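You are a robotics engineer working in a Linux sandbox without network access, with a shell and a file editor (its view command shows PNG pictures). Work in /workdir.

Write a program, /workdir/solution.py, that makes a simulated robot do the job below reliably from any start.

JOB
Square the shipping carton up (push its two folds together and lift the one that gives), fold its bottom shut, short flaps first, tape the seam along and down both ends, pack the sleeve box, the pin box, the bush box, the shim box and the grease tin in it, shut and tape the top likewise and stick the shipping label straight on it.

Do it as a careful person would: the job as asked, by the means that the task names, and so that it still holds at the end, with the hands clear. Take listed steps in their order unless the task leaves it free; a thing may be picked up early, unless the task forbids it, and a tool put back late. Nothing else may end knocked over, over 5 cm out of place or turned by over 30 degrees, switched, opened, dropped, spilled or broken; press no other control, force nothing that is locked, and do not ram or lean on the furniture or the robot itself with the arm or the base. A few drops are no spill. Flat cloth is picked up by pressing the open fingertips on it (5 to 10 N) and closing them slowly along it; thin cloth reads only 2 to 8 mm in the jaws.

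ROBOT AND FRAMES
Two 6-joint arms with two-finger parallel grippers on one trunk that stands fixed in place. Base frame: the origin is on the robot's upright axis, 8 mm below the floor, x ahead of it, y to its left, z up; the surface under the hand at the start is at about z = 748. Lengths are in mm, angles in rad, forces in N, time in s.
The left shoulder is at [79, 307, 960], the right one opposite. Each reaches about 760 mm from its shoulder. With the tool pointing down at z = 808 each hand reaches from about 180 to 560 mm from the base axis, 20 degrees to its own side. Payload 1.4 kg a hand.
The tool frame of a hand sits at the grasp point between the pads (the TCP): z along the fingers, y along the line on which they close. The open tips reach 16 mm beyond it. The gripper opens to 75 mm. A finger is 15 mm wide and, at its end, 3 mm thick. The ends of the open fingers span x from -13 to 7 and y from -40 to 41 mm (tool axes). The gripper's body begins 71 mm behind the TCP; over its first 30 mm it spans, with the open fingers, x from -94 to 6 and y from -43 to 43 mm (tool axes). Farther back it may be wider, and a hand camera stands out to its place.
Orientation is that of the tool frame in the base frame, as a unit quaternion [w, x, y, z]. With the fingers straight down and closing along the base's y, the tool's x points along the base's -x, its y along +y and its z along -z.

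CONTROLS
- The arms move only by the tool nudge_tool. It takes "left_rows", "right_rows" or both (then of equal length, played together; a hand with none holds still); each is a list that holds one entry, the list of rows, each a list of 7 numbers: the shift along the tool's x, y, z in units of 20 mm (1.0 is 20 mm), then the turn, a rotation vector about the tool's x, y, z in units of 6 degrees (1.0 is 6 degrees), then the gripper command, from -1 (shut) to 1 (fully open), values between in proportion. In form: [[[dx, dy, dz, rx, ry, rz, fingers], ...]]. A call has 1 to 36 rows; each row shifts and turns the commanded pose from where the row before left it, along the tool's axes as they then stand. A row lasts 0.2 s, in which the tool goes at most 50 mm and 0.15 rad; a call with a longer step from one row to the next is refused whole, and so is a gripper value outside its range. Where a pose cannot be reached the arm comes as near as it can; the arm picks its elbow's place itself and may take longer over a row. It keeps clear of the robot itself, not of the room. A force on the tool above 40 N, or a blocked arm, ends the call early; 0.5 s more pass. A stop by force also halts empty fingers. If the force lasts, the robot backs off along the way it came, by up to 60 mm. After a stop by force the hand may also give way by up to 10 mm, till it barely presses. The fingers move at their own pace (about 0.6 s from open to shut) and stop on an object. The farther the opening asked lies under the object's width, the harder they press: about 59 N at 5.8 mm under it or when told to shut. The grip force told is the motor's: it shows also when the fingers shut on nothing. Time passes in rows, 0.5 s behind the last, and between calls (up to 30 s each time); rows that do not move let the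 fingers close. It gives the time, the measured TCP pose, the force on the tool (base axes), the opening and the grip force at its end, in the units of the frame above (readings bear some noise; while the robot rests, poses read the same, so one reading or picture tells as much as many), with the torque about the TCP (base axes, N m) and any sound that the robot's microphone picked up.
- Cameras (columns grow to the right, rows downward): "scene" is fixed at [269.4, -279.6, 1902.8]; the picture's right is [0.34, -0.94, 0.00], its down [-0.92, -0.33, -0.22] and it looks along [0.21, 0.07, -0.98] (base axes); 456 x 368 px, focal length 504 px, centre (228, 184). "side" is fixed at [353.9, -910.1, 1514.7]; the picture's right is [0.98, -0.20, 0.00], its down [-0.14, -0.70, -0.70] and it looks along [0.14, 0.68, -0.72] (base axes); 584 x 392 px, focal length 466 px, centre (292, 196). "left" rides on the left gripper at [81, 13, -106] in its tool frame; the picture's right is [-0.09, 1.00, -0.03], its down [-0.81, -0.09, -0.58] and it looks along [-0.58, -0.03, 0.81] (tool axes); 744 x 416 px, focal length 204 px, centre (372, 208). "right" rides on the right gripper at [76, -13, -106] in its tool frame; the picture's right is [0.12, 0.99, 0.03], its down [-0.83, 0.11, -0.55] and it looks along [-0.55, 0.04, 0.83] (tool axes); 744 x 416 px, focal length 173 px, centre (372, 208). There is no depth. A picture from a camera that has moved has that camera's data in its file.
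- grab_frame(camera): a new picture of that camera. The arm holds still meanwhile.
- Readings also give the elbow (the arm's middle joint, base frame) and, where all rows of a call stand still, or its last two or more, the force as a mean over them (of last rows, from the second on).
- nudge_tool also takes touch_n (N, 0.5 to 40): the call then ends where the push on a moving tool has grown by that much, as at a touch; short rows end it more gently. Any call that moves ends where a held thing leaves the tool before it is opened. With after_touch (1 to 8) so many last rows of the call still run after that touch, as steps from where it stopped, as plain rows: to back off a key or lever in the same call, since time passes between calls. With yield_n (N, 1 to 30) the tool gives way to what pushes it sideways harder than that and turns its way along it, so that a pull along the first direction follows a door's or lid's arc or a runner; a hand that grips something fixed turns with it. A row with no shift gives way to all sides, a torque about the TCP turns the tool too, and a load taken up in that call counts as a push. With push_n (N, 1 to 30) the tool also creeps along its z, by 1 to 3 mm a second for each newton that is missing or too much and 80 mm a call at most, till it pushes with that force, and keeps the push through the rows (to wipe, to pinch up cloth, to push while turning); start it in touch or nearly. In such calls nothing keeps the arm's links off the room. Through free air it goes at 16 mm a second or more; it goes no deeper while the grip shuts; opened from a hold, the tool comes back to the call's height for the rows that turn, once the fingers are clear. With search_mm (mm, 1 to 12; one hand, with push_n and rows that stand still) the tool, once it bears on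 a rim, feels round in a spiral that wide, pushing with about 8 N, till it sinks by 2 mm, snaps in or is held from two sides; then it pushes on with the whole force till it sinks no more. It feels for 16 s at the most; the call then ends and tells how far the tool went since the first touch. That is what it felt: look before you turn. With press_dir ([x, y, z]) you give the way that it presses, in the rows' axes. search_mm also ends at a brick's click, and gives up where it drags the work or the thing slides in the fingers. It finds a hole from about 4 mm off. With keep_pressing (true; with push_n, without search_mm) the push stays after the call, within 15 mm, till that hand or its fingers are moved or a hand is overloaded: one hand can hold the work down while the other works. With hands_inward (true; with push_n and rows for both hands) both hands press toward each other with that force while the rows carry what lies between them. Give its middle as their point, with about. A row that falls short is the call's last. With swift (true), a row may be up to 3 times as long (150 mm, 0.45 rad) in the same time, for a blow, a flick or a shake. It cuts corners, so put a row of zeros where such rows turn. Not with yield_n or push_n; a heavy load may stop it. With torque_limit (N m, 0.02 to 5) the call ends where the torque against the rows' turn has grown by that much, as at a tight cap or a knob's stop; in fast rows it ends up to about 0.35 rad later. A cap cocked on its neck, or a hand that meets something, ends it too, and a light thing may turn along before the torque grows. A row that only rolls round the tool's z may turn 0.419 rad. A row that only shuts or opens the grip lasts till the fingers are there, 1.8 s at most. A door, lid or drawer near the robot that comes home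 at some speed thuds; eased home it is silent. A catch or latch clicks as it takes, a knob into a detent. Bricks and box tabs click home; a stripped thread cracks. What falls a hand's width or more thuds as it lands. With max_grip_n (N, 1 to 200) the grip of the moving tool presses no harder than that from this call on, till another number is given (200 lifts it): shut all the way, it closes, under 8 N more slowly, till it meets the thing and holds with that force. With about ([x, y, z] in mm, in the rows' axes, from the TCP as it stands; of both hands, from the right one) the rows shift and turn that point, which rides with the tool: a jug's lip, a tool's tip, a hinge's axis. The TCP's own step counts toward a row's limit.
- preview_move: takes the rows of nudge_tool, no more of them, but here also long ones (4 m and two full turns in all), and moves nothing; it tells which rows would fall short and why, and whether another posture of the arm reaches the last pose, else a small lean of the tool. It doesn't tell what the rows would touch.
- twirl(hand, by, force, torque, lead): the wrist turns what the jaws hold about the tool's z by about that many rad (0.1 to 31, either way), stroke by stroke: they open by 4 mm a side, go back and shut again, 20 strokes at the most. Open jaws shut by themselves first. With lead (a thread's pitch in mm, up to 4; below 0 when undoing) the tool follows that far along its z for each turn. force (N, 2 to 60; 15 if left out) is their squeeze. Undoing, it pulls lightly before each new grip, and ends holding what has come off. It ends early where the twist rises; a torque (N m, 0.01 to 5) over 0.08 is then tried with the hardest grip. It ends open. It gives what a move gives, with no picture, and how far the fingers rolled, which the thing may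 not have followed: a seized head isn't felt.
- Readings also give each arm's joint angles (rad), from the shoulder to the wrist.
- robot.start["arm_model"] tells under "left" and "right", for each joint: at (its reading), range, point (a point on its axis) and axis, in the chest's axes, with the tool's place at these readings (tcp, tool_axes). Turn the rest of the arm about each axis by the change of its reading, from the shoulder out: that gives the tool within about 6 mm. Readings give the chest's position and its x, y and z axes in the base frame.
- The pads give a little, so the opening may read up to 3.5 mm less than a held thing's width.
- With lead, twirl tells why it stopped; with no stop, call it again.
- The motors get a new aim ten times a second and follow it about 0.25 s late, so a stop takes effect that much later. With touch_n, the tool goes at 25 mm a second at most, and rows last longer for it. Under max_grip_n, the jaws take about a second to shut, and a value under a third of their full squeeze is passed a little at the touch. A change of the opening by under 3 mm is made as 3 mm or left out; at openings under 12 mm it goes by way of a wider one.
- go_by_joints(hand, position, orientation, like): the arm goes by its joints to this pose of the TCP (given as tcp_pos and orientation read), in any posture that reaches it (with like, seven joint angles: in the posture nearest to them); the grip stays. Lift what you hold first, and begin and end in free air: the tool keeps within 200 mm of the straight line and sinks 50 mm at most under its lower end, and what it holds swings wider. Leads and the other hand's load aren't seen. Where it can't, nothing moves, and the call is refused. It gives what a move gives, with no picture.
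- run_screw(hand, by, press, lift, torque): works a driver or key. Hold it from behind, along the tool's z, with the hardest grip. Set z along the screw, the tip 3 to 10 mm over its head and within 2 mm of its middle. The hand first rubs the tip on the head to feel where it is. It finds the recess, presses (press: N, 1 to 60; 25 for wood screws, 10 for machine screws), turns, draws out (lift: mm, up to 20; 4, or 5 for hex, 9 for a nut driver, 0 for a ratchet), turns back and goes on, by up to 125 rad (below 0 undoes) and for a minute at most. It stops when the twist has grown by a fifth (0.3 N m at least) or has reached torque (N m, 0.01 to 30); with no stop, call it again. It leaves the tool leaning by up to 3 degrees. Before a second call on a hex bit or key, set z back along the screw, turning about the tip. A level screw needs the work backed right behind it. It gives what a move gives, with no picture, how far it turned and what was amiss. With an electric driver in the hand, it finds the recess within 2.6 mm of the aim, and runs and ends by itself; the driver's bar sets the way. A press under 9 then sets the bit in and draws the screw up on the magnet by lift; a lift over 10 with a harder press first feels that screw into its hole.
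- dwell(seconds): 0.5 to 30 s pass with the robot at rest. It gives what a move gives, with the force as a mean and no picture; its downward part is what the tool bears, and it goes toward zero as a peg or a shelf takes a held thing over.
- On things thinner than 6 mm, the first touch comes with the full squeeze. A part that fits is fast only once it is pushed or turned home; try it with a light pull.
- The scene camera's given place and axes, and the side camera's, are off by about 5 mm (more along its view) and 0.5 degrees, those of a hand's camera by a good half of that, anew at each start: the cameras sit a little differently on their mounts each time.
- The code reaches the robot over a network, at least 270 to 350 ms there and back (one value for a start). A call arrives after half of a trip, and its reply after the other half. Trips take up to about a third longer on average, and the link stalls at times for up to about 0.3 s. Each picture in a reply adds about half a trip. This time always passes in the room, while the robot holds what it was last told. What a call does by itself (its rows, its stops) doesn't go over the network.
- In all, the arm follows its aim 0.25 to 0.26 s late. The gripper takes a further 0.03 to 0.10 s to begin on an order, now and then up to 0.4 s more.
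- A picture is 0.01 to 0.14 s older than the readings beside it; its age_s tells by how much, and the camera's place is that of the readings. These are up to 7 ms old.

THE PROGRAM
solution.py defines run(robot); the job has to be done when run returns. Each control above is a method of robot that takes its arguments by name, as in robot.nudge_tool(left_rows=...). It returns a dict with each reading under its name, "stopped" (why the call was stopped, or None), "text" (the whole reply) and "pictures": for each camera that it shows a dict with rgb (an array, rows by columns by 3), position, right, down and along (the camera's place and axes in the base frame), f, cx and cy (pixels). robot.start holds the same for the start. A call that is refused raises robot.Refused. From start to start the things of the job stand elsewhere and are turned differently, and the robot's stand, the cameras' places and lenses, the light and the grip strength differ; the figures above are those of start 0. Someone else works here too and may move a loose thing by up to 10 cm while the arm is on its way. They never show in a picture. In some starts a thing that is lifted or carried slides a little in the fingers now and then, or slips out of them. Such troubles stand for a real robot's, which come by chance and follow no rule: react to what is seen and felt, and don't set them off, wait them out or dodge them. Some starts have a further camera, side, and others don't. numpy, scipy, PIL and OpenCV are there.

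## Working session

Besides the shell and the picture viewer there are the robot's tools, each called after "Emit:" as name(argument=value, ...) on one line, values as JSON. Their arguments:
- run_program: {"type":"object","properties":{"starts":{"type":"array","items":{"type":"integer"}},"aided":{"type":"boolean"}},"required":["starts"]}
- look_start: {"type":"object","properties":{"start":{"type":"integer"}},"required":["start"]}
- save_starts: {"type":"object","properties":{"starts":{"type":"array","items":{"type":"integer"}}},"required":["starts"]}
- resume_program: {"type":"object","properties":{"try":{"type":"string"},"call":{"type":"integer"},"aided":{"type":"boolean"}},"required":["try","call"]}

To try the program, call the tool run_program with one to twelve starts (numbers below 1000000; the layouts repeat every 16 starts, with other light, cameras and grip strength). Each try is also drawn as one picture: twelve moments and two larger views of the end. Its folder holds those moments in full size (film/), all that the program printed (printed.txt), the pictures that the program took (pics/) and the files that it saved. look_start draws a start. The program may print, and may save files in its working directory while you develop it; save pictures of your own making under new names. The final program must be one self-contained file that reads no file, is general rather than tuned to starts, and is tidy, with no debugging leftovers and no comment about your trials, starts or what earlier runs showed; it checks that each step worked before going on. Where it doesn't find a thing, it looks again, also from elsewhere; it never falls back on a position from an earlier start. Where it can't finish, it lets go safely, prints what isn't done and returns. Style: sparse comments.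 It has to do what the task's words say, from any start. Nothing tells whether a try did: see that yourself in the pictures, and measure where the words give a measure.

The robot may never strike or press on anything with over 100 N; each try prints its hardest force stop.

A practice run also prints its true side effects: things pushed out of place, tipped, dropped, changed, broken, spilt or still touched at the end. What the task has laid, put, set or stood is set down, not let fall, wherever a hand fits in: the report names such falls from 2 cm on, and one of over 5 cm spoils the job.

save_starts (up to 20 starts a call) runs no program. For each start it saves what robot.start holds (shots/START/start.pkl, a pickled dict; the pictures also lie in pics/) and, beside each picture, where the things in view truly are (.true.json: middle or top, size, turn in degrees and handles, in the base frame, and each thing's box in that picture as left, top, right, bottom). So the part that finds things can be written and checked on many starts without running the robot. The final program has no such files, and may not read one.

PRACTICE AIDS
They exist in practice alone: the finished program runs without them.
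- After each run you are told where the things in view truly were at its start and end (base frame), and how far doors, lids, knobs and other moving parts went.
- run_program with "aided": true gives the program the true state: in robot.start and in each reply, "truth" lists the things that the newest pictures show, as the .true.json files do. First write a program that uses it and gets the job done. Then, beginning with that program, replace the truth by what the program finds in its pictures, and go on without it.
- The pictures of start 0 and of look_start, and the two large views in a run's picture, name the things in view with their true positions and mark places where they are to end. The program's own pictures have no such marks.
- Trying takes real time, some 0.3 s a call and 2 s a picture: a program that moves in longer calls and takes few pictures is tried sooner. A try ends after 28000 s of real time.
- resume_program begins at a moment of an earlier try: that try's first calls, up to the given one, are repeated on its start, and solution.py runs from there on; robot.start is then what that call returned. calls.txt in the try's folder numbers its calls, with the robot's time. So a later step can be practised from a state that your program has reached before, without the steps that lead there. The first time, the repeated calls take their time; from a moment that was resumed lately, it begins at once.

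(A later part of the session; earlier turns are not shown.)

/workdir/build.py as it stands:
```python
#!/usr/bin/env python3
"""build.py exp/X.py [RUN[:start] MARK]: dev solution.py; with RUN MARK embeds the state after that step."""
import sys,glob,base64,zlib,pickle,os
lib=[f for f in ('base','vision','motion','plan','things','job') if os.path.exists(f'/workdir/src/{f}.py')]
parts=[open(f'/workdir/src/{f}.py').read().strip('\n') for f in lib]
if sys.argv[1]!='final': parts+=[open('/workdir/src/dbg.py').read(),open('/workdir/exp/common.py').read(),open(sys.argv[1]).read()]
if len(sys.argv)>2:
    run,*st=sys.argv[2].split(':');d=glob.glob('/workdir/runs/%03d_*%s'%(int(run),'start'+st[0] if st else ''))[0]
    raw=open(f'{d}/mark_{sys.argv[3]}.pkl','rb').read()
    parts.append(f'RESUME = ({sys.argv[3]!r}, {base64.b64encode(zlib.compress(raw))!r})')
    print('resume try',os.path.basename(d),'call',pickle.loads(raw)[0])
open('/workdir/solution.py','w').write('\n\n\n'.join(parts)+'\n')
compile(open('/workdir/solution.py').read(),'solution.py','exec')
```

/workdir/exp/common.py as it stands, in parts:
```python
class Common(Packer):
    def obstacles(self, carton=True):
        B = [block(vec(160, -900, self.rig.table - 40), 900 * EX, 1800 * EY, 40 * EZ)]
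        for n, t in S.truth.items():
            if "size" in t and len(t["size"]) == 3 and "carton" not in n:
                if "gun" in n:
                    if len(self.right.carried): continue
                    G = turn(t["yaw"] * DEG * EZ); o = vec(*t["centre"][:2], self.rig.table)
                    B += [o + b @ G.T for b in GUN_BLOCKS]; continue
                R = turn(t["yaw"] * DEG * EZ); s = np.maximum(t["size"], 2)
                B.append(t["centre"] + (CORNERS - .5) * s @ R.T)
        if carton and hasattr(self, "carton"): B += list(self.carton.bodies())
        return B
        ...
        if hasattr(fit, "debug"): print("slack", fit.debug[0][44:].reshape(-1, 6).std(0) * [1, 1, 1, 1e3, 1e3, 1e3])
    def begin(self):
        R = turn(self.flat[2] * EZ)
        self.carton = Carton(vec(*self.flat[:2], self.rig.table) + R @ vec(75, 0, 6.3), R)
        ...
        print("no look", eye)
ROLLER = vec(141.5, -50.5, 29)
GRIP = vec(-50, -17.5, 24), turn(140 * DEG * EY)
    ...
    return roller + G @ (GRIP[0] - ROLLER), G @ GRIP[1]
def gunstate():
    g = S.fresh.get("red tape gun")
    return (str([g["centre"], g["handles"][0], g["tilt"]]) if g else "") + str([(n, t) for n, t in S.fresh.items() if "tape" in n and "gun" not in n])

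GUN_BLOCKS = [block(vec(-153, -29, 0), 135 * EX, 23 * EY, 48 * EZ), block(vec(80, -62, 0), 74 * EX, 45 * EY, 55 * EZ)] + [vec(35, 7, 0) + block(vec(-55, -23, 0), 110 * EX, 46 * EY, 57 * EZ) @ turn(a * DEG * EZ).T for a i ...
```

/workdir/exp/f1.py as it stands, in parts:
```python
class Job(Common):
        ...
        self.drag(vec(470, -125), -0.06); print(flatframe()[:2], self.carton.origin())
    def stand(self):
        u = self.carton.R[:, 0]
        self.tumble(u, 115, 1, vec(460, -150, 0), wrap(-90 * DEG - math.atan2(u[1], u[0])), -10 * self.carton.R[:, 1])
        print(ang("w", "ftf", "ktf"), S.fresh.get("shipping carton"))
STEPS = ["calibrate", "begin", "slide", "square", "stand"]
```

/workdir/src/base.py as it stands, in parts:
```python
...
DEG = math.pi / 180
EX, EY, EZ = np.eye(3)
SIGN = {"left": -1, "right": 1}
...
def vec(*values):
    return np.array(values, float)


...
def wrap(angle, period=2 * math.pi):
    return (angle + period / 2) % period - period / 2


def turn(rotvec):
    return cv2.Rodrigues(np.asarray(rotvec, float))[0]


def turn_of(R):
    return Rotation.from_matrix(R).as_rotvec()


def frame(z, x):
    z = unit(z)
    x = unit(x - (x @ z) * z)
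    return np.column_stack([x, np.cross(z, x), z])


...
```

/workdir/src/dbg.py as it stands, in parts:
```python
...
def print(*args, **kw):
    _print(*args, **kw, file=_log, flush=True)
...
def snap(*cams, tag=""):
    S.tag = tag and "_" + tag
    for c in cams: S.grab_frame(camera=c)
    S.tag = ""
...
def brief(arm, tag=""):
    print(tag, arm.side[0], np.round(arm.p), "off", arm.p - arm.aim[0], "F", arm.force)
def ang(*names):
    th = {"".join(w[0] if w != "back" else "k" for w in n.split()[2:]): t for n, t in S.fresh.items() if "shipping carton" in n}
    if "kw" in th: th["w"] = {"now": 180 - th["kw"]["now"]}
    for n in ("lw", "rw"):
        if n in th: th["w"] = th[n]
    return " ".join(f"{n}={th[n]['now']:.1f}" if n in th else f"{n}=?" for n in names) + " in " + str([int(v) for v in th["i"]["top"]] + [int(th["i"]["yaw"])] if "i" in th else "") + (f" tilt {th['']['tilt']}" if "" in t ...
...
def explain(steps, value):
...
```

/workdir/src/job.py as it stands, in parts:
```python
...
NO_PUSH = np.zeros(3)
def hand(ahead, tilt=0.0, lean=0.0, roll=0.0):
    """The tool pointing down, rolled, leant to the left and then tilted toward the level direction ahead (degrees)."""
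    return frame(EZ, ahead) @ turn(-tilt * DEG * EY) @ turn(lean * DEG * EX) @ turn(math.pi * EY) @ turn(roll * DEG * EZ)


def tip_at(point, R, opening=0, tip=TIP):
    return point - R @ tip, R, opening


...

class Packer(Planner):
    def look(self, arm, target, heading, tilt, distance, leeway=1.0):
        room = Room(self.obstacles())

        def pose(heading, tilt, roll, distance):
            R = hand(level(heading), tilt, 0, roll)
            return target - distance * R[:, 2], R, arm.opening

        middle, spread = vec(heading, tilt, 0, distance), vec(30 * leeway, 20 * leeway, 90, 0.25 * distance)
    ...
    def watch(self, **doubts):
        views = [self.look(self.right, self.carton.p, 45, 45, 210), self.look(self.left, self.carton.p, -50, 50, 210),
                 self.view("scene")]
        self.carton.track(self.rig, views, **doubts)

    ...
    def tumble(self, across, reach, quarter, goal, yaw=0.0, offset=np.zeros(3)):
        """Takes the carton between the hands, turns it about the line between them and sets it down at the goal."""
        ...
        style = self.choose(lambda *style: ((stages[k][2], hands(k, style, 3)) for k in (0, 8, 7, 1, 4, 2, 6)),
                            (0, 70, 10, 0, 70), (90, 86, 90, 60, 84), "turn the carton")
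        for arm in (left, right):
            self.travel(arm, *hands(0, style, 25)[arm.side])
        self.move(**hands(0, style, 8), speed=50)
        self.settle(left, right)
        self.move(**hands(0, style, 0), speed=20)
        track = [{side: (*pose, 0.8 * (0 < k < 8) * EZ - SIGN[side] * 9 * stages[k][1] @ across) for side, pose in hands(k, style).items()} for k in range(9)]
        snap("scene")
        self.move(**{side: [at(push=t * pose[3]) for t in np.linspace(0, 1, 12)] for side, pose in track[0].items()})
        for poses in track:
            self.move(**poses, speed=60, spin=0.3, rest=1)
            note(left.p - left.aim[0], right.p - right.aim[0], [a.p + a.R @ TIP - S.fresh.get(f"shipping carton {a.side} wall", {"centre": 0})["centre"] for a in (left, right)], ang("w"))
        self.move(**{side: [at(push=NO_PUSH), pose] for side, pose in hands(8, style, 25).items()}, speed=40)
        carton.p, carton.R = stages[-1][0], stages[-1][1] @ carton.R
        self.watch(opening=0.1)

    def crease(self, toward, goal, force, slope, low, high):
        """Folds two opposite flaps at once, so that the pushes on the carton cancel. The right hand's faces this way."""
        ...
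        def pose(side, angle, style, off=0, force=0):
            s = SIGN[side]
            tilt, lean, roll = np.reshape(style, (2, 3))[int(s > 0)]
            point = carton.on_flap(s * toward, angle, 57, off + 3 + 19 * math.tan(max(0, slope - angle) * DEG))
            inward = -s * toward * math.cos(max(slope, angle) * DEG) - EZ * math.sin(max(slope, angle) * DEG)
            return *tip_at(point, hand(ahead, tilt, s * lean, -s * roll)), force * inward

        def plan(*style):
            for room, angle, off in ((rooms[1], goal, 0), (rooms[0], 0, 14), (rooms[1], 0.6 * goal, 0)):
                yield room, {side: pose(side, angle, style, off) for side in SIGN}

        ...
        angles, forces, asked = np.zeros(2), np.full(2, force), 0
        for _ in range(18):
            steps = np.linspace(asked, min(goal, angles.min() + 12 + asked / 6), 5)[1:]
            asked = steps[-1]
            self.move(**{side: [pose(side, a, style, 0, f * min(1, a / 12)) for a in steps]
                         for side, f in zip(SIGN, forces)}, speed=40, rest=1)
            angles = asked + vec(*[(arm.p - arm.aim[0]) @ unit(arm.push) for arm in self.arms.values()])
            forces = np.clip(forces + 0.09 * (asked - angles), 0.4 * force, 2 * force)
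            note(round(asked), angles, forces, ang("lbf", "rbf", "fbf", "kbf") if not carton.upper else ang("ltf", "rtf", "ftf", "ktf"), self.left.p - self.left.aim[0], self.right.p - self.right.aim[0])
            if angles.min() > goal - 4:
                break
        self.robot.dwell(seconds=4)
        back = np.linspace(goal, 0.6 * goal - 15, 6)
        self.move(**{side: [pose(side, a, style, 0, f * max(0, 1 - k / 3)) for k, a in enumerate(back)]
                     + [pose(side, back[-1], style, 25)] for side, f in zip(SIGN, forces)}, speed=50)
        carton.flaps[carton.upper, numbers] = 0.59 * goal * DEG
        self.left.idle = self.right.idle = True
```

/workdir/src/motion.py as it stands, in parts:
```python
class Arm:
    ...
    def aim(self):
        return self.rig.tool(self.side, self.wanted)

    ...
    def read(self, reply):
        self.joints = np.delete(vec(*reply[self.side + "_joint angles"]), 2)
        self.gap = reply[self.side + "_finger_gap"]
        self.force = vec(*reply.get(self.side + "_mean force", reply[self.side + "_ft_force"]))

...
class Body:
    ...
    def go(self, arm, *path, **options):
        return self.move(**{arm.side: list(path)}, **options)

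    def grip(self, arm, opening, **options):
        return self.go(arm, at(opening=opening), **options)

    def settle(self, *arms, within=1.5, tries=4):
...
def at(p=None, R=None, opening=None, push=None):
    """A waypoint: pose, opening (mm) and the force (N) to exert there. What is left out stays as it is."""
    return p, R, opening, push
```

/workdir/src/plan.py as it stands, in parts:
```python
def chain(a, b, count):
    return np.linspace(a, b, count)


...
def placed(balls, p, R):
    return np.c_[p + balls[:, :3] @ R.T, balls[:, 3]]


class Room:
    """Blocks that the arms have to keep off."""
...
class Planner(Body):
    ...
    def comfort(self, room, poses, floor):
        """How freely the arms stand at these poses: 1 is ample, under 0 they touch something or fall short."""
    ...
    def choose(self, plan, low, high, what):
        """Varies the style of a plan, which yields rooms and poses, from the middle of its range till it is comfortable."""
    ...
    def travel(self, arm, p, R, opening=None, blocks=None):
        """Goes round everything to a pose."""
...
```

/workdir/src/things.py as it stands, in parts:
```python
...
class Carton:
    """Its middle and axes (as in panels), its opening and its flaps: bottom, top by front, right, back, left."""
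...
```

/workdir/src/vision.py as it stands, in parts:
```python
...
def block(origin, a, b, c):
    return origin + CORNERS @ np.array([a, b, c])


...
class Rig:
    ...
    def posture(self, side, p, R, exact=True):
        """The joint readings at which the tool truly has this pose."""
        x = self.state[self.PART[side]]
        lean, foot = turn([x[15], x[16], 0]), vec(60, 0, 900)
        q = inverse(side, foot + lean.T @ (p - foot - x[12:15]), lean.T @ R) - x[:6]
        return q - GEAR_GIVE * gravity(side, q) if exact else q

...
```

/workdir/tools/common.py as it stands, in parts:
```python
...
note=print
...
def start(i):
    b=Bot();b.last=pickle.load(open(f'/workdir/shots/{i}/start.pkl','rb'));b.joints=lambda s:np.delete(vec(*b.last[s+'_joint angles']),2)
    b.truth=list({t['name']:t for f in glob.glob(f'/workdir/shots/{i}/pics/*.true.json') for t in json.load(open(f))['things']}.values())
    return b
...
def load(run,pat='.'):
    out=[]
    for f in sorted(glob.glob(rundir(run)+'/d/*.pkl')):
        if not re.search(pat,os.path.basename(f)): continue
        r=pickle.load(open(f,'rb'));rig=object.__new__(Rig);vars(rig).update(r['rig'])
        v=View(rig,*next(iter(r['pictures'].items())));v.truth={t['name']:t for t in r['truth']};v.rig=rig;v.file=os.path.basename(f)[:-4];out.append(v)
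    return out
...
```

View /workdir/v/m.png

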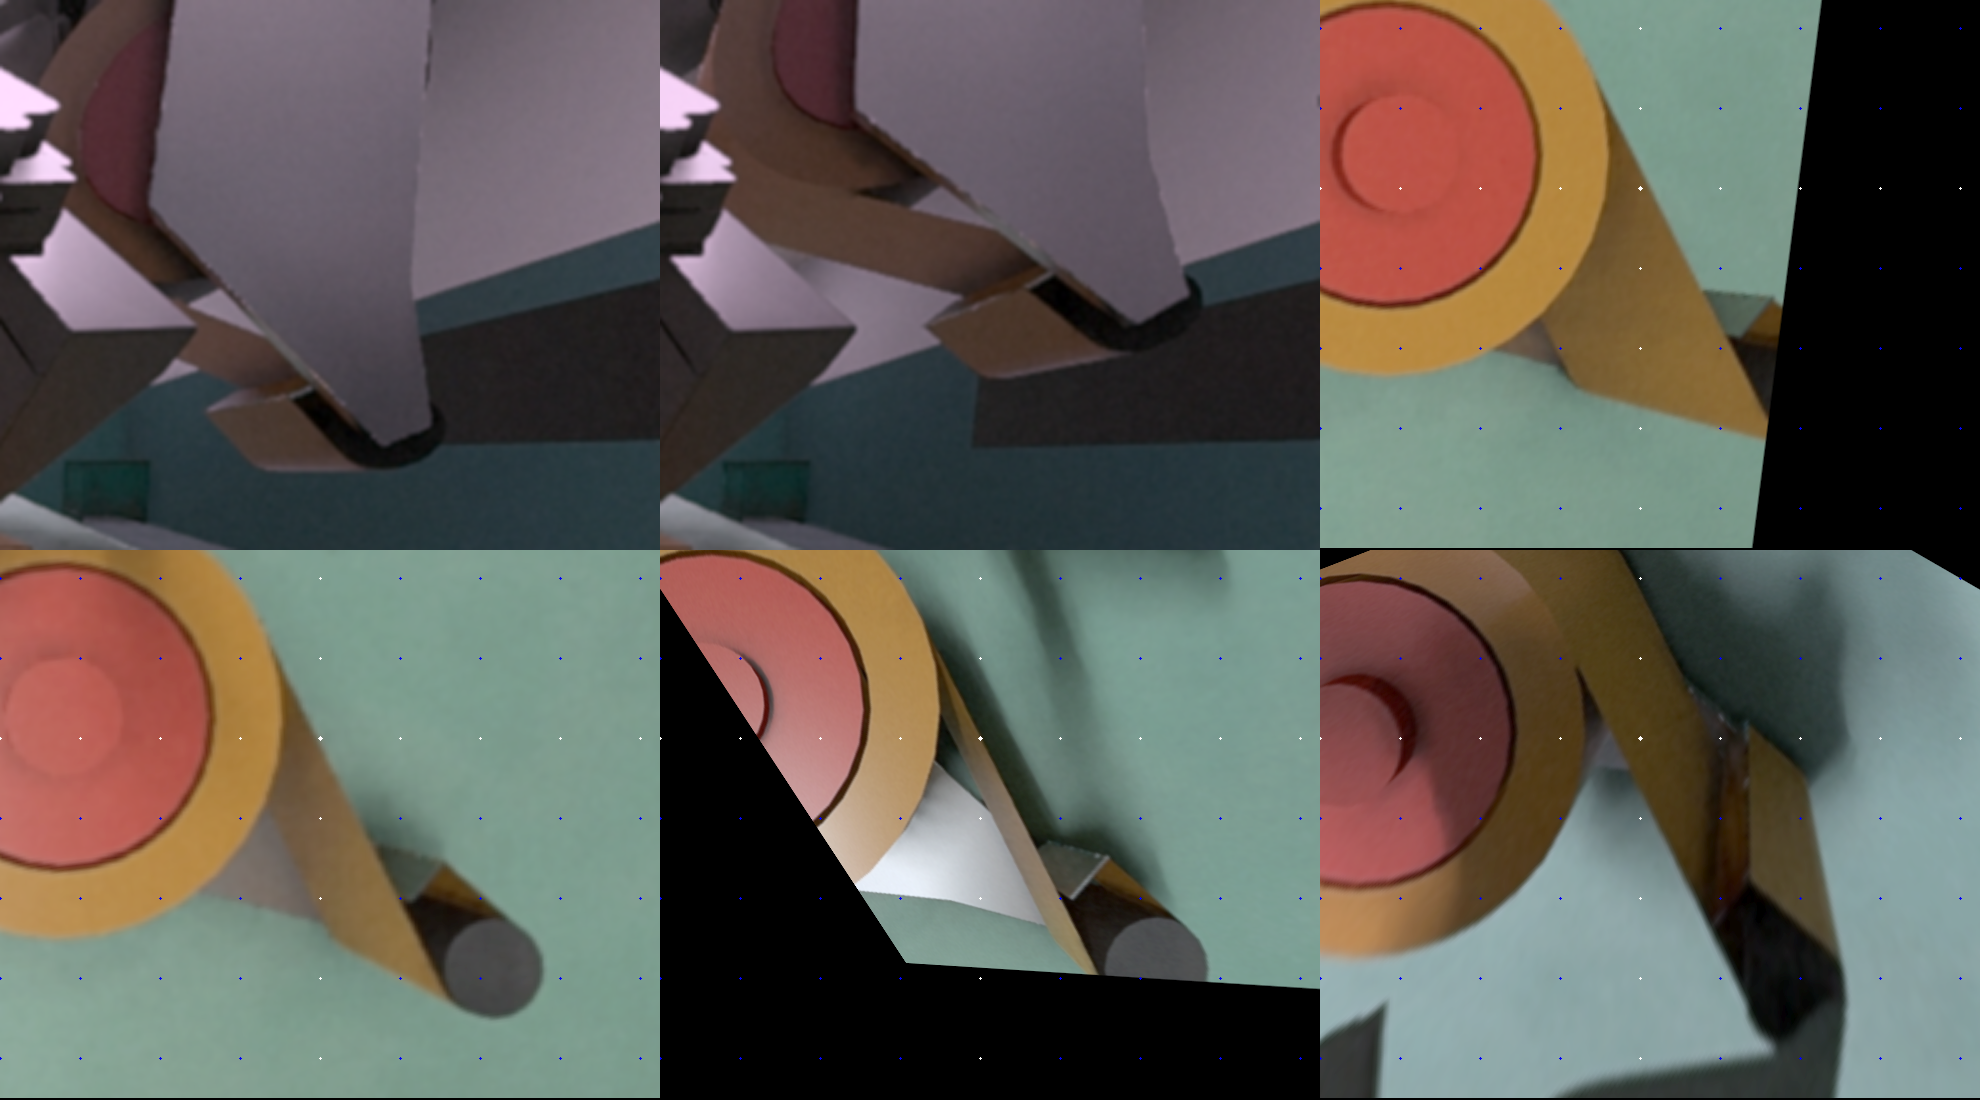

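```bash
cd /workdir && cat >> src/things.py <<'E'


class Thing:
    def __init__(self, shape, p, R, weight=0.0, balls=np.zeros((0, 4))):
        self.shape, self.p, self.R, self.weight, self.balls = np.array(shape), p, R, weight, balls

    def bodies(self):
        return self.p + self.shape @ self.R.T


ROLLER, HANDLE = vec(141.5, -50.5, 29), vec(-50, -17.5, 24)
GUN_SHAPE = ([block(vec(-153, -29, 0), 135 * EX, 23 * EY, 48 * EZ), block(vec(80, -62, 0), 74 * EX, 45 * EY, 55 * EZ)]
             + [vec(35, 7, 0) + block(vec(-55, -23, 0), 110 * EX, 46 * EY, 57 * EZ) @ turn(a * DEG * EZ).T
                for a in (0, 45, 90, 135)])
GUN_BALLS = np.vstack([chain((-140, -17, 29, 22), (-30, -17, 29, 22), 5),
                       [(35 + 38 * math.cos(a), 7 + 38 * math.sin(a), z, 18) for a in np.arange(10) * math.pi / 5 for z in (19, 40)],
                       [(x, y, z, 10) for x, y in ((141.5, -50.5), (122, -34), (100, -25)) for z in (12, 29, 46)]])
E
cat >> src/job.py <<'E'

    def take(self, arm, thing, hold, opening):
        p, R = thing.p + thing.R @ hold[0], thing.R @ hold[1]
        self.travel(arm, p + 60 * EZ, R, opening)
        self.go(arm, at(p), speed=60)
        self.settle(arm)
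        self.grip(arm, 0)
        arm.burden = thing.weight, hold[1].T @ (thing.bodies().mean((0, 1)) - p) @ thing.R @ hold[1] @ hold[1].T if 0 else (thing.bodies().mean((0, 1)) - p) @ R
        arm.carried = placed(thing.balls, -hold[0] @ hold[1], hold[1].T)
        self.go(arm, at(p + 25 * EZ), speed=50, rest=1)
        note("took", arm.gap)

    def put(self, arm, thing, hold, p, R, opening):
        thing.p, thing.R = p, R
        self.go(arm, at(p + R @ hold[0] + 8 * EZ, R @ hold[1]), speed=60)
        self.settle(arm, within=2.5)
        self.go(arm, at(p + R @ hold[0] - 2 * EZ), speed=20)
        arm.burden, arm.carried = (0.0, np.zeros(3)), np.zeros((0, 4))
        self.go(arm, at(), rest=2)
        self.go(arm, at(opening=opening), rest=3)
        self.go(arm, at(arm.aim[0] + 60 * EZ), speed=80)
E
sed -i 's/hold\[1\].T @ (thing.bodies().mean((0, 1)) - p) @ thing.R @ hold\[1\] @ hold\[1\].T if 0 else //' src/job.py
python3 - <<'E'
s=open('/workdir/exp/common.py').read()
a=s.index("ROLLER = "); b=s.index("def gunstate")
s=s[:a]+s[b:]
s=s[:s.index("\nGUN_BLOCKS = ")].replace("GUN_BLOCKS","GUN_SHAPE")
s=s.replace("    def begin(self):",'''    def true_gun(self):
        g = S.truth["red tape gun"]
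        return Thing(GUN_SHAPE, vec(*g["centre"][:2], self.rig.table), turn(g["yaw"] * DEG * EZ), 4.1, GUN_BALLS)
    def begin(self):''')
s=s.replace('''                    G = turn(t["yaw"]''','''                    if hasattr(self, "gun"): B += list(self.gun.bodies()); continue
                    G = turn(t["yaw"]''')
open('/workdir/exp/common.py','w').write(s)
s=open('/workdir/src/job.py').read()
s=s.replace('''class Packer(Planner):''','''def gun_hold(tilt, roll):
    return HANDLE, hand(EX, tilt, 0, roll)


def roller_at(point, pull, lean, hold):
    """The tool's pose for the gun's roller at this point, with the handle leant (degrees) the way of the pull."""
    down = -math.cos(lean * DEG) * EZ - math.sin(lean * DEG) * pull
    R = frame(np.cross(EZ, pull), down)
    return point + R @ (hold[0] - ROLLER), R @ hold[1], 0


class Packer(Planner):''')
open('/workdir/src/job.py','w').write(s)
E
cat > exp/g2.py <<'E'
WORK = gun_hold(20, 180)
class Job(Common):
    def align(self):
        u = self.carton.seam
        self.tumble(u, 115, 0, vec(430, -150, 0), wrap(-72 * DEG - math.atan2(u[1], u[0])))
    def park(self):
        right = self.right
        gun = self.gun = self.true_gun()
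        right.carried = np.ones((1, 4)); room = Room(self.obstacles()); right.carried = np.zeros((0, 4))
        first = gun_hold(30, 0)
        def spot(x, y, yaw):
            R = turn(yaw * DEG * EZ)
            return vec(x, y, gun.p[2] + HANDLE[2]) - R @ HANDLE, R
        def plan(*style):
            p, R = spot(*style)
            for hold in (first, WORK):
                for up in (0, 60): yield room, {"right": (p + R @ hold[0] + up * EZ, R @ hold[1], 60)}
        p, R = spot(*self.choose(plan, (400, -540, -140), (480, -480, -90), "park the gun"))
        self.take(right, gun, first, 60)
        self.go(right, at(p + R @ first[0] + 25 * EZ, R @ first[1]), spin=0.4)
        self.put(right, gun, first, p, R, 60)
        g = self.true_gun(); print(g.p - p, turn_of(g.R @ R.T) / DEG)
    def pick(self):
        self.take(self.right, self.gun, WORK, 60); print(gunstate())
        self.go(self.right, at(self.right.aim[0] + 60 * EZ))
    def seam_point(self, along, up):
        return self.carton.p - along * self.carton.seam + (50 + up) * EZ
    def ready(self):
        left, right, carton = self.left, self.right, self.carton
        ahead = np.cross(EZ, carton.seam)
        R = hand(ahead, 0, -35, 90)
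        self.travel(left, *tip_at(self.seam_point(10, 60), R, 66))
        self.settle(left)
        self.go(left, (*tip_at(self.seam_point(10, 36), R, 66), NO_PUSH), (*tip_at(self.seam_point(10, 2), R, 50), -14 * EZ), speed=25, rest=2)
        brief(left, ang("fbf", "kbf"))
        carton.flaps[carton.upper] = 90 * DEG
        self.travel(right, *roller_at(self.seam_point(-114 - 12 - 25, -35), -carton.seam, 0, WORK)); self.settle(right)
        brief(right, gunstate()); snap("left", "right", "scene")
STEPS = ["align", "park", "pick", "ready"]
E
./build.py exp/g2.py 56 longs && ./dry.py 6 v | grep -v array
```

```text
resume try 056_start6 call 157
dry 0 calls 0 s
turn the carton [59.4 74.1 40.5  0.6 70. ] -2.11 899 -2.11 2r J4 | -2.04 1r J4 | -1.03 6r J4

Failure: there is no room to turn the carton
```

```bash
cd /workdir && python3 - <<'E'
s=open('/workdir/src/job.py').read()
s=s.replace('''            inward = -s * toward''','''            point -= s * carton.seam * 19 * math.tan(lean * DEG) * np.clip((60 - angle) / 25, 0, 1) * abs(toward @ ahead)
            inward = -s * toward''')
open('/workdir/src/job.py','w').write(s)
s=open('/workdir/exp/g2.py').read()
a=s.index("    def align"); b=s.index("    def park")
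s=s[:a]+'''    def stand(self):
        u = self.carton.R[:, 0]
        self.tumble(u, 115, 1, vec(440, -150, 0), wrap(-78 * DEG - math.atan2(u[1], u[0])), -10 * self.carton.R[:, 1])
    def shorts(self):
        self.crease(self.carton.seam, 148, 3.8, 14, (-10, 15, 60) * 2, (40, 32, 120) * 2)
    def longs(self):
        self.crease(np.cross(EZ, self.carton.seam), 90, 5.0, 45, (-32, 40, 80, 20, 40, 80), (-20, 65, 100, 32, 65, 100))
        self.watch(shift=15, flaps=np.array([[.2], [0]]))
'''+s[b:]
s=s.replace('"align"','"stand", "shorts", "longs"')
open('/workdir/exp/g2.py','w').write(s)
s=open('/workdir/src/job.py').read()
import re
s=re.sub(r'            note\(left.p - left.aim\[0\], right.p.*\n','',s).replace('        snap("scene")\n','')
s=s.replace(''', self.left.p - self.left.aim[0], self.right.p - self.right.aim[0])''',')')
open('/workdir/src/job.py','w').write(s)
E
./build.py exp/g2.py 51 square && ./dry.py 6 v | grep -v 'lbf=\|^look\|^track'
```

```text
resume try 051_start6 call 94
dry 0 calls 0 s
turn the carton [55.5 77.2 38.6  0.  70. ] -1.21 899 -1.21 2r J4 | -1.07 1r J4 | -1.04 6r J4

Failure: there is no room to turn the carton
```

```bash
cd /workdir && sed -i 's/vec(440, -150, 0), wrap(-78/vec(440, -130, 0), wrap(-89/' exp/g2.py && ./build.py exp/g2.py 51 square && ./dry.py 6 v | grep -v 'lbf=\|^look\|^track'
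```

```text
resume try 051_start6 call 94
REACH right 0.51 clear -1 [ 518. -105.  990.] [ 0.16  0.43  1.5   0.59  0.55 -1.24] longs:self.crease(np.cross(EZ, self.carton.seam), 90, 5. crease:self.move(**{side: [pose(side, a, style, 0, f * mi
REACH right 0.5 clear -2 [ 474. -124.  972.] [ 0.13  0.28  1.78  0.51  0.53 -1.29] longs:self.crease(np.cross(EZ, self.carton.seam), 90, 5. crease:self.move(**{side: [pose(side, a, style, 0, f * ma
REACH right 0.57 clear -2 [ 488. -128. 1015.] [ 0.13  0.28  1.58  0.67  0.6  -1.17] travel:stop = self.swing(**{arm.side: [(*self.rig.tool(ar swing:return self.play({side: track + track[-1:] * (coun
dry 59 calls 150 s
turn the carton [38.8 70.  42.9  8.6 70. ] 0.68 899 0.68 0l J4 | 0.68 0l ball[88, -14, -120]@[443, 212, 786] | 0.70 6r J4
== stand call 114 t 48
fold the flaps [ 7.7 26.1 82.5  5.  26.8 89.2] 0.47 899 0.47 0r ball[-4, 12, -44]@[424, -229, 927] | 0.48 2 arms | 0.49 0l ball[-4, 12, -44]@[444, -30, 929]
== shorts call 128 t 76
fold the flaps [-20.   60.1  94.6  20.   59.9  85.8] 0.44 899 0.44 2 arms | 0.44 1l ball[-8, 16, -58]@[355, -110, 1017] | 0.44 1r ball[-8, 16, -58]@[525, -151, 1018]
== longs call 146 t 115
park the gun [ 440. -510. -115.] 1.0 0 
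took 0
[103.3  70.7   0. ] [ 0.  0. 96.]
== park call 156 t 136
took 0
[]
== pick call 161 t 150

Failure: the left arm does not reach [ 440. -113.  998.]
```

```bash
cd /workdir && sed -i 's/s \* carton.seam \* 19 \* math.tan/s * carton.seam * 13 * math.tan/; s/(rooms\[1\], 0.6 \* goal, 0)):/(rooms[1], 0.6 * goal, 0), (rooms[1], 40, 0)):/' src/job.py && sed -i 's/R = hand(ahead, 0, -35, 90)/R = hand(ahead, 0, -50, 90)/' exp/g2.py && ./build.py exp/g2.py 51 square && ./dry.py 6 | tail -8
```

```text
resume try 051_start6 call 94
dry 30 calls 76 s
turn the carton [38.8 70.  42.9  8.6 70. ] 0.68 899 0.68 0l J4 | 0.68 0l ball[88, -14, -120]@[443, 212, 786] | 0.70 6r J4
fold the flaps [ 7.7 26.1 82.5  5.  26.8 89.2] 0.47 899 0.47 0r ball[-4, 12, -44]@[424, -229, 927] | 0.48 2 arms | 0.49 0l ball[-4, 12, -44]@[444, -30, 929]
fold the flaps [-21.7  61.4  85.7  20.   65.   86.7] -0.12 899 -0.12 1l ball[-8, 16, -58]@[356, -98, 1013] | -0.12 3 arms | -0.03 1r ball[-8, 16, -58]@[527, -159, 1012]
Failure: there is no room to fold the flaps
```

```bash
cd /workdir && sed -i 's/s \* carton.seam \* 13 \* math.tan(lean \* DEG) \* np.clip((60 - angle) \/ 25, 0, 1)/s * carton.seam * 15 * math.tan(lean * DEG) * np.clip((50 - angle) \/ 30, 0, 1)/; s/(rooms\[1\], 40, 0)/(rooms[1], 30, 0)/; s/(rooms\[0\], 0, 14)/(rooms[0], 0, 20)/' src/job.py && sed -i 's/(-32, 40, 80, 20, 40, 80), (-20, 65, 100, 32, 65, 100)/(-30, 40, 70, 16, 40, 50), (-16, 65, 130, 30, 65, 110)/' exp/g2.py && ./build.py exp/g2.py 51 square && ./dry.py 6 | tail -8
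```

```text
resume try 051_start6 call 94
dry 62 calls 160 s
turn the carton [38.8 70.  42.9  8.6 70. ] 0.68 899 0.68 0l J4 | 0.68 0l ball[88, -14, -120]@[443, 212, 786] | 0.70 6r J4
fold the flaps [ 7.7 26.1 82.5  5.  26.8 89.2] 0.47 899 0.47 0r ball[-4, 12, -44]@[424, -229, 927] | 0.48 2 arms | 0.49 0l ball[-4, 12, -44]@[444, -30, 929]
fold the flaps [-16.2  46.6 123.7  16.1  62.8  82. ] 0.69 899 0.69 0 arms | 0.70 1r ball[88, 14, -120]@[541, -254, 960] | 0.70 1l ball[88, -14, -120]@[362, 2, 1003]
== ready call 167 t 160
```

Emit:
resume_program(try="051_start6", call=94, aided=true)

```text
start 6: the program ran to its end; ended at 460 s after 79 calls; force stops 0; side effects: order carton back is still touched; order gun is still touched; picture: runs/057_start6/film.png
truly, at the start (base frame, mm): shipping carton middle [510.0, -92.0, 750.0], turned -80.0 degrees; sleeve box middle [406.0, 142.0, 762.0], turned -83.0 degrees; shipping carton inside top [469.0, -99.0, 826.0], turned -80.0 degrees; pin box middle [507.0, 183.0, 762.0], turned 64.0 degrees; bush box middle [390.0, 277.0, 764.0], turned 160.0 degrees; shim box middle [563.0, 117.0, 761.0], turned 174.0 degrees; grease tin middle [547.0, 291.0, 763.0], turned 33.0 degrees; shipping label middle [667.0, 138.0, 823.0], turned -92.0 degrees; shipping carton left bottom flap middle [423.0, -72.0, 756.0], turned to 0.0 degrees (shut 90.0, open 0.0); shipping carton front bottom flap middle [426.0, -107.0, 750.0], turned to 0.0 degrees (shut 90.0, open 0.0); shipping carton left wall middle [504.0, -57.0, 756.0], turned to 2.0 degrees (shut 90.0, open 0.0); shipping carton back bottom flap middle [453.0, -255.0, 759.0], turned to 0.0 degrees (shut 90.0, open 0.0); shipping carton right bottom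 flap middle [463.0, -289.0, 752.0], turned to -0.0 degrees (shut 90.0, open 0.0); shipping carton back wall middle [538.0, -239.0, 759.0], turned to 178.0 degrees (shut 90.0, open 0.0); shipping carton left top flap middle [585.0, -42.0, 756.0], turned to 0.0 degrees (shut 90.0, open 0.0); shipping carton front top flap middle [595.0, -76.0, 750.0], turned to 0.0 degrees (shut 90.0, open 0.0)
truly, at the end (base frame, mm): shipping carton middle [392.0, 32.0, 750.0], turned -93.0 degrees; sleeve box middle [395.0, 188.0, 762.0], turned -91.0 degrees; shipping carton inside top [350.0, 34.0, 826.0], turned -93.0 degrees; pin box middle [507.0, 183.0, 762.0], turned 64.0 degrees; bush box middle [390.0, 277.0, 764.0], turned 160.0 degrees; shim box middle [562.0, 120.0, 761.0], turned 177.0 degrees; grease tin middle [547.0, 291.0, 763.0], turned 33.0 degrees; shipping label middle [667.0, 138.0, 823.0], turned -92.0 degrees; red tape gun middle [498.0, -288.0, 1029.0], turned 166.0 degrees; shipping carton back wall middle [385.0, -101.0, 822.0], turned to 153.0 degrees (shut 90.0, open 0.0); shipping carton back bottom flap middle [299.0, -97.0, 821.0], turned to 1.5 degrees (shut 90.0, open 0.0); shipping carton front bottom flap middle [305.0, 37.0, 750.0], turned to 1.0 degrees (shut 90.0, open 0.0); shipping carton right wall middle [382.0, -145.0, 784.0], turned to 27.0 degrees (shut 90.0, open 0.0); shipping carton left wall middle [394.0, 76.0, 787.0], turned to 27.0 degrees (shut 90.0, open 0.0); shipping carton right bottom flap middle [300.0, -141.0, 784.0], turned to 0.0 degrees (shut 90.0, open 0.0); shipping carton left bottom flap middle [312.0, 80.0, 787.0], turned to 0.2 degrees (shut 90.0, open 0.0)
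truly, parts that move: shipping carton left bottom flap turns from 90 (shut) to 0 (open) degrees: 0 at the start, 0 to 0.2 on the way, 0.2 at the end; shipping carton front bottom flap turns from 90 (shut) to 0 (open) degrees: 0 at the start, 0 to 1 on the way, 1 at the end; shipping carton left wall turns from 90 (shut) to 0 (open) degrees: 2 at the start, 2 to 92.5 on the way, 27 at the end; shipping carton back bottom flap turns from 90 (shut) to 0 (open) degrees: 0 at the start, 0 to 2.2 on the way, 1.5 at the end; shipping carton right bottom flap turns from 90 (shut) to 0 (open) degrees: -0 at the start, -0 to -0 on the way, 0 at the end; shipping carton back wall turns from 90 (shut) to 0 (open) degrees: 178 at the start, 45 to 178 on the way, 153 at the end; shipping carton left top flap turns from 90 (shut) to 0 (open) degrees: 0 at the start, 0 to 3.9 on the way, 1.6 at the end; shipping carton front top flap turns from 90 (shut) to 0 (open) degrees: 0 at the start, 0 to 0.4 on the way, 0.3 at the end
```

```bash
cd /workdir && ./lg | grep -v '^look\| | ' | cut -c1-170 | tail -25; ./tx;  GAMMA=0.7 ./mont.py last '0(19|2).*' 3 0.8
```

```text
track [ 432.4 -123.8  873.9] [-7.6  6.2  4.2] [79.3 -0.   0.  -0.  -0.   0.   0.  -0.   0. ] [2.2 2.  1.3 1.8] 0.01
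== stand call 118 t 330
12 [24.2 25.2] [2.7 2.6] lbf=0.2 rbf=0.0 fbf=? kbf=1.6 in [366, -58, 826, -58] tilt 0
38 [47. 47.] [1.9 1.8] lbf=0.2 rbf=0.0 fbf=? kbf=1.6 in [366, -58, 826, -58] tilt 0
65 [73.9 71.7] [1.5 1.5] lbf=0.2 rbf=0.0 fbf=? kbf=1.6 in [366, -58, 826, -58] tilt 0
95 [103.7  99.9] [1.5 1.5] lbf=? rbf=0.0 fbf=? kbf=1.6 in [366, -58, 826, -58] tilt 0
128 [127.9 132.4] [1.5 1.5] lbf=? rbf=0.0 fbf=? kbf=1.6 in [366, -58, 826, -58] tilt 0
148 [147.  153.6] [1.6 1.5] lbf=0.2 rbf=0.0 fbf=? kbf=1.5 in [365, -50, 826, -61] tilt 0
== shorts call 130 t 362
fold the flaps [-18.9  54.7  92.2  19.2  56.3  84.4] 1.0 77 
12 [40.3 43.2] [2.4 2.2] lbf=0.2 rbf=0.0 fbf=? kbf=1.5 in [365, -50, 826, -61] tilt 0
54 [69.6 69.1] [2. 2.] lbf=0.2 rbf=0.0 fbf=? kbf=1.5 in [365, -50, 826, -61] tilt 0
90 [103.9  98.5] [2. 2.] lbf=0.2 rbf=0.0 fbf=? kbf=1.5 in [365, -50, 826, -61] tilt 0
track [ 402.2 -108.6  873.9] [-30.2  15.1  22.2] [88.8 54.2 87.3 57.  87.3  0.   0.  -0.   0. ] [1.9 1.9 0.5 0.8] 0.1
== longs call 147 t 405
park the gun [ 440. -510. -115.] 1.0 0 
took 21.8
[5.3 3.7 0. ] [0. 0. 0.]
== park call 159 t 430
took 21.8
[[438.0, -558.0, 798.0], [461.0, -466.0, 798.0], 1][]
== pick call 165 t 445
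fbf=1.0 kbf=1.5 in [350, 34, 826, -93] tilt 0 l [346. -37. 848.] off [-47.   53.3 -89.4] F [-0.4  0.6  2.4]
[[498.0, -288.0, 1029.0], [492.0, -273.0, 1123.0], 89][] r [ 491. -269. 1079.] off [ 0.   0.8 -1.1] F [-0.6 -1.6 -7.9]
== ready call 173 t 458Traceback (most recent call last):
  File "/workdir/./mont.py", line 21, in <module>
    h=max(i.shape[0] for i in ims);w=max(i.shape[1] for i in ims)
ValueError: max() iterable argument is empty
```

View /workdir/v/m.png

```text
The path /workdir/v/m.png does not exist. Please provide a valid path.
```

```bash
cd /workdir && ls runs/057*/film | head -20; sed -n '1,16p' runs/057*/text.txt | sed 's/.*LAG//' ; grep -n '' runs/057*/calls.txt | sed -n '96,112p' | cut -c1-100; python3 - <<'E'
import cv2,glob,numpy as np
fs=sorted(glob.glob('/workdir/runs/057*/film/*'))[:4]
cv2.imwrite('/workdir/v/m.png',np.hstack([cv2.imread(f) for f in fs]))
E
```

```text
00_131s.png
01_148s.png
02_167s.png
03_189s.png
04_219s.png
05_262s.png
06_305s.png
07_331s.png
08_371s.png
09_405s.png
10_456s.png
11_460s.png
 [[-4, 15, 2, -3, -5, -5], [9, -16, 23, -17, 7, -1]]
 [[-4, 15, 2, -3, -5, -5], [1, 25, -7, 8, -11, 2]]
 [[5, 26, -13, 1, 12, 16], [5, -26, 10, -33, -21, 24]]
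 [[7, 20, -14, 18, -8, 3], [5, -24, 2, 11, -18, -11]]
 [[5, -14, -14, 17, -8, 3], [5, -21, -15, 7, -18, -9]]
 [[5, -14, -13, 17, -9, 3], [5, 16, -18, -7, -18, -9]]
 [[5, -13, -13, 17, -9, 3], [5, 16, -18, -7, -18, -9]]
 [[9, 17, -14, 19, 12, 8], [8, -34, 19, -31, -21, 22]]
 [[41, 12, -31, -21, -67, 9], [55, -19, 9, 18, -31, 7]]
 [[41, 12, -32, -22, -67, 9], [55, -19, 9, 18, -31, 9]]
 [[36, -28, -14, -56, -74, 5], [55, -24, 17, 21, -35, 11]]
 [[29, -32, -41, -74, -58, 6], [41, -28, 22, 20, 11, -1]]
 [[25, -31, -39, -59, -22, 5], [34, -22, 12, 25, 16, -6]]
 [[15, 20, -15, -17, -11, 10], [6, -33, 15, 4, 4, 0]]
 [[8, 22, -17, 12, -11, 4], [-5, -22, 7, -5, 6, 2]]
 [[8, 21, -19, 8, -16, 8], [-7, -22, 21, -8, 11, 4]]
96:96 287.3 s nudge_tool
97:97 288.6 s nudge_tool
98:98 289.9 s nudge_tool
99:99 291.2 s nudge_tool
100:100 292.5 s nudge_tool
101:101 293.7 s nudge_tool
102:102 295.2 s nudge_tool
103:103 298.5 s nudge_tool
104:104 299.8 s nudge_tool
105:105 301.2 s nudge_tool
106:106 303.3 s nudge_tool
107:107 305.4 s nudge_tool
108:108 307.6 s nudge_tool
109:109 309.7 s nudge_tool
110:110 311.8 s nudge_tool
111:111 313.9 s nudge_tool
112:112 315.4 s nudge_tool
```

View /workdir/v/m.png

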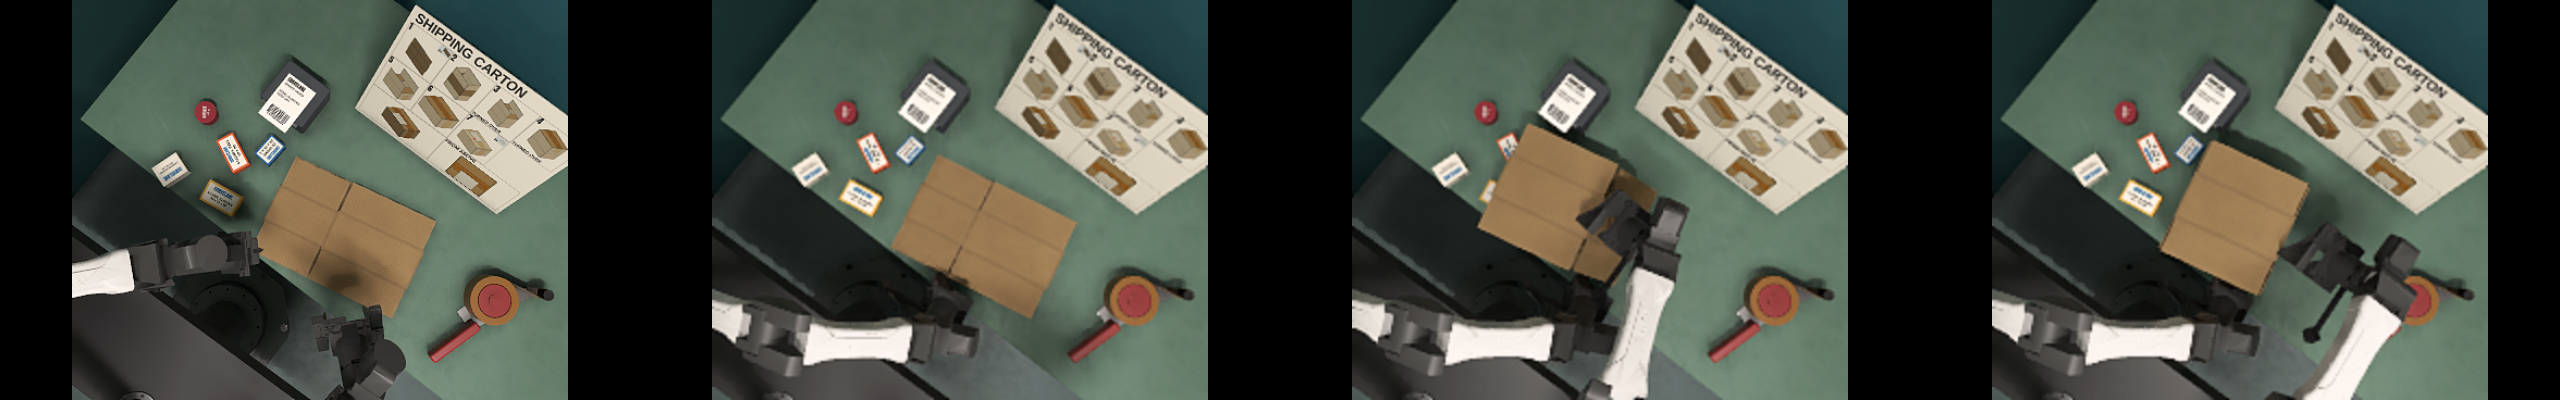

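```bash
cd /workdir
cat > tools/off.py <<'E'
exec(open('/workdir/tools/common.py').read());exec(open('/workdir/src/job.py').read())
exec('def explain'+open('/workdir/src/dbg.py').read().split('def explain')[1])
class Off(Packer):
    def obstacles(self,carton=True): return [block(vec(160,-900,self.rig.table-40),900*EX,1800*EY,40*EZ)]+(list(self.carton.bodies()) if carton else [])
class R0: start=pickle.load(open('/workdir/shots/6/start.pkl','rb'))
J=Off(R0)
for side,arm in J.arms.items():
    s=SIGN[side];arm.wanted=J.rig.posture(side,vec(200,-560*s,1000),turn(-1*s*EZ)@turn(2.9*EY))
def search(plan,low,high,n=1500,seed=0,cap=3):
    low,high=vec(*low),vec(*high);rng=np.random.default_rng(seed)
    def rate(st,floor):
        w=cap
        for room,poses in plan(*st):
            w=min(w,J.comfort(room,poses,floor))
            if w<=floor:break
        return w
    best=(low+high)/2;val=rate(best,-1e9)
    for k in range(n):
        st=rng.uniform(low,high) if k<n//4 else np.clip(best+(high-low)*rng.normal(0,rng.choice([.02,.06,.2]),len(low)),low,high)
        r=rate(st,val)
        if r>val:best,val=st,r
        if val>=cap:break
    return best,val
E
cat > /tmp/a.py <<'E'
exec(open('/workdir/tools/off.py').read())
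T=J.rig.table
table=J.obstacles(False)
for side in SIGN:
  s=SIGN[side]
  for cx,cy,yaw0 in [(400,-250,-90),(400,-100,-90),(480,-250,-90),(480,-100,-90),(520,-170,-90),(520,-170,-105),(520,-170,-75)]:
    c=Carton(vec(cx,cy,T+78.7),turn(yaw0*DEG*EZ));c.opening=math.pi/2
    u,v=c.R[:,0],c.R[:,1];own=c.bodies()-c.p
    r0=Room(table+[b for i,b in enumerate(c.bodies()) if i!=7]);r1=Room(table)
    def plan(along,head,x,y,yaw):
        h=head*DEG
        Rh=frame(math.cos(h)*v-s*math.sin(h)*u,s*u*math.cos(h)+v*math.sin(h))
        tip=s*along*u-(124.5-20)*v+76.9*EZ
        for t in (0,1,.5,.25,.75):
            R=turn(t*(yaw-yaw0)*DEG*EZ)@turn(-t*math.pi/2*u)
            p=c.p+t*(vec(x,y,0)-c.p);p[2]=T-(own@R.T)[...,2].min()
            yield (r1 if t else r0),{side:tip_at(p+R@tip,R@Rh,30)}
            if not t: yield r0,{side:tip_at(p+tip-30*v,Rh,30)}
    b,val=search(plan,(-60,0,420,-250,-105),(70,65,520,-50,-75),cap=1.5)
    print(side,cx,cy,yaw0,b,round(val,2),explain(plan(*b),val)[:60])
E
python3 /tmp/a.py
```

```text
left 400 -250 -90 [-60.   65.  468.3 -50.  -98.1] -3.13 -3.13 1l stand | -2.44 2l J3 | -1.85 0l stand
left 400 -100 -90 [ -60.    65.   430.  -195.9  -80.8] -3.44 -3.44 1l stand | -2.24 0l stand | -2.02 2l J3
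left 480 -250 -90 [-21.6  65.  435.7 -64.8 -97.4] 0.2 0.20 1l stand | 0.20 0l ball[52, 0, -127]@[361, -121, 896] |
left 480 -100 -90 [ -30.2   65.   425.9 -108.   -82.2] -0.32 -0.32 1l stand | -0.32 0l ball[52, 0, -127]@[361, 20, 896] |
left 520 -170 -90 [-18.   54.1 472.  -51.2 -79.8] 0.57 0.57 1l J4 | 0.57 0l ball[88, -14, -120]@[406, -28, 882] | 0
left 520 -170 -105 [-21.3  65.  457.9 -51.8 -82.8] 0.22 0.22 1l J4 | 0.22 0l ball[52, 0, -127]@[439, -14, 896] | 0.2
left 520 -170 -75 [-10.8  65.  465.8 -56.4 -84.9] 0.73 0.73 1l stand | 0.73 0l ball[35, 0, -127]@[356, -77, 896] | 
right 400 -250 -90 [ -40.3   65.   420.  -112.8 -103.1] -2.45 -2.45 1r stand | -0.99 0r ball[88, 14, -120]@[316, -369, 882
right 400 -100 -90 [ -60.    40.5  441.8  -53.1 -100.3] -3.62 -3.62 0r stand | -3.62 1r stand | -2.71 1r J4
right 480 -250 -90 [ 50.3  54.8 462.4 -50.  -90.5] -0.27 -0.27 0r J4 | -0.00 1r J4 | 0.35 1r stand
right 480 -100 -90 [ -60.    65.   434.  -205.8  -82.7] -2.19 -2.19 1r J4 | -1.70 0r J4 | -1.50 1r stand
right 520 -170 -90 [ -60.    65.   420.  -208.8  -90.2] -2.0 -2.00 1r J4 | -1.47 0r J4 | -0.61 0r ball[88, 14, -120]@[436
right 520 -170 -105 [ -60.    12.   420.  -250.   -98.7] -0.38 -0.38 2r J4 | -0.38 1r stand | -0.37 1r J4
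right 520 -170 -75 [ 69.8  51.7 425.8 -56.9 -82.8] -0.83 -0.83 0r J4 | -0.82 1r J4 | -0.50 4r J6
```

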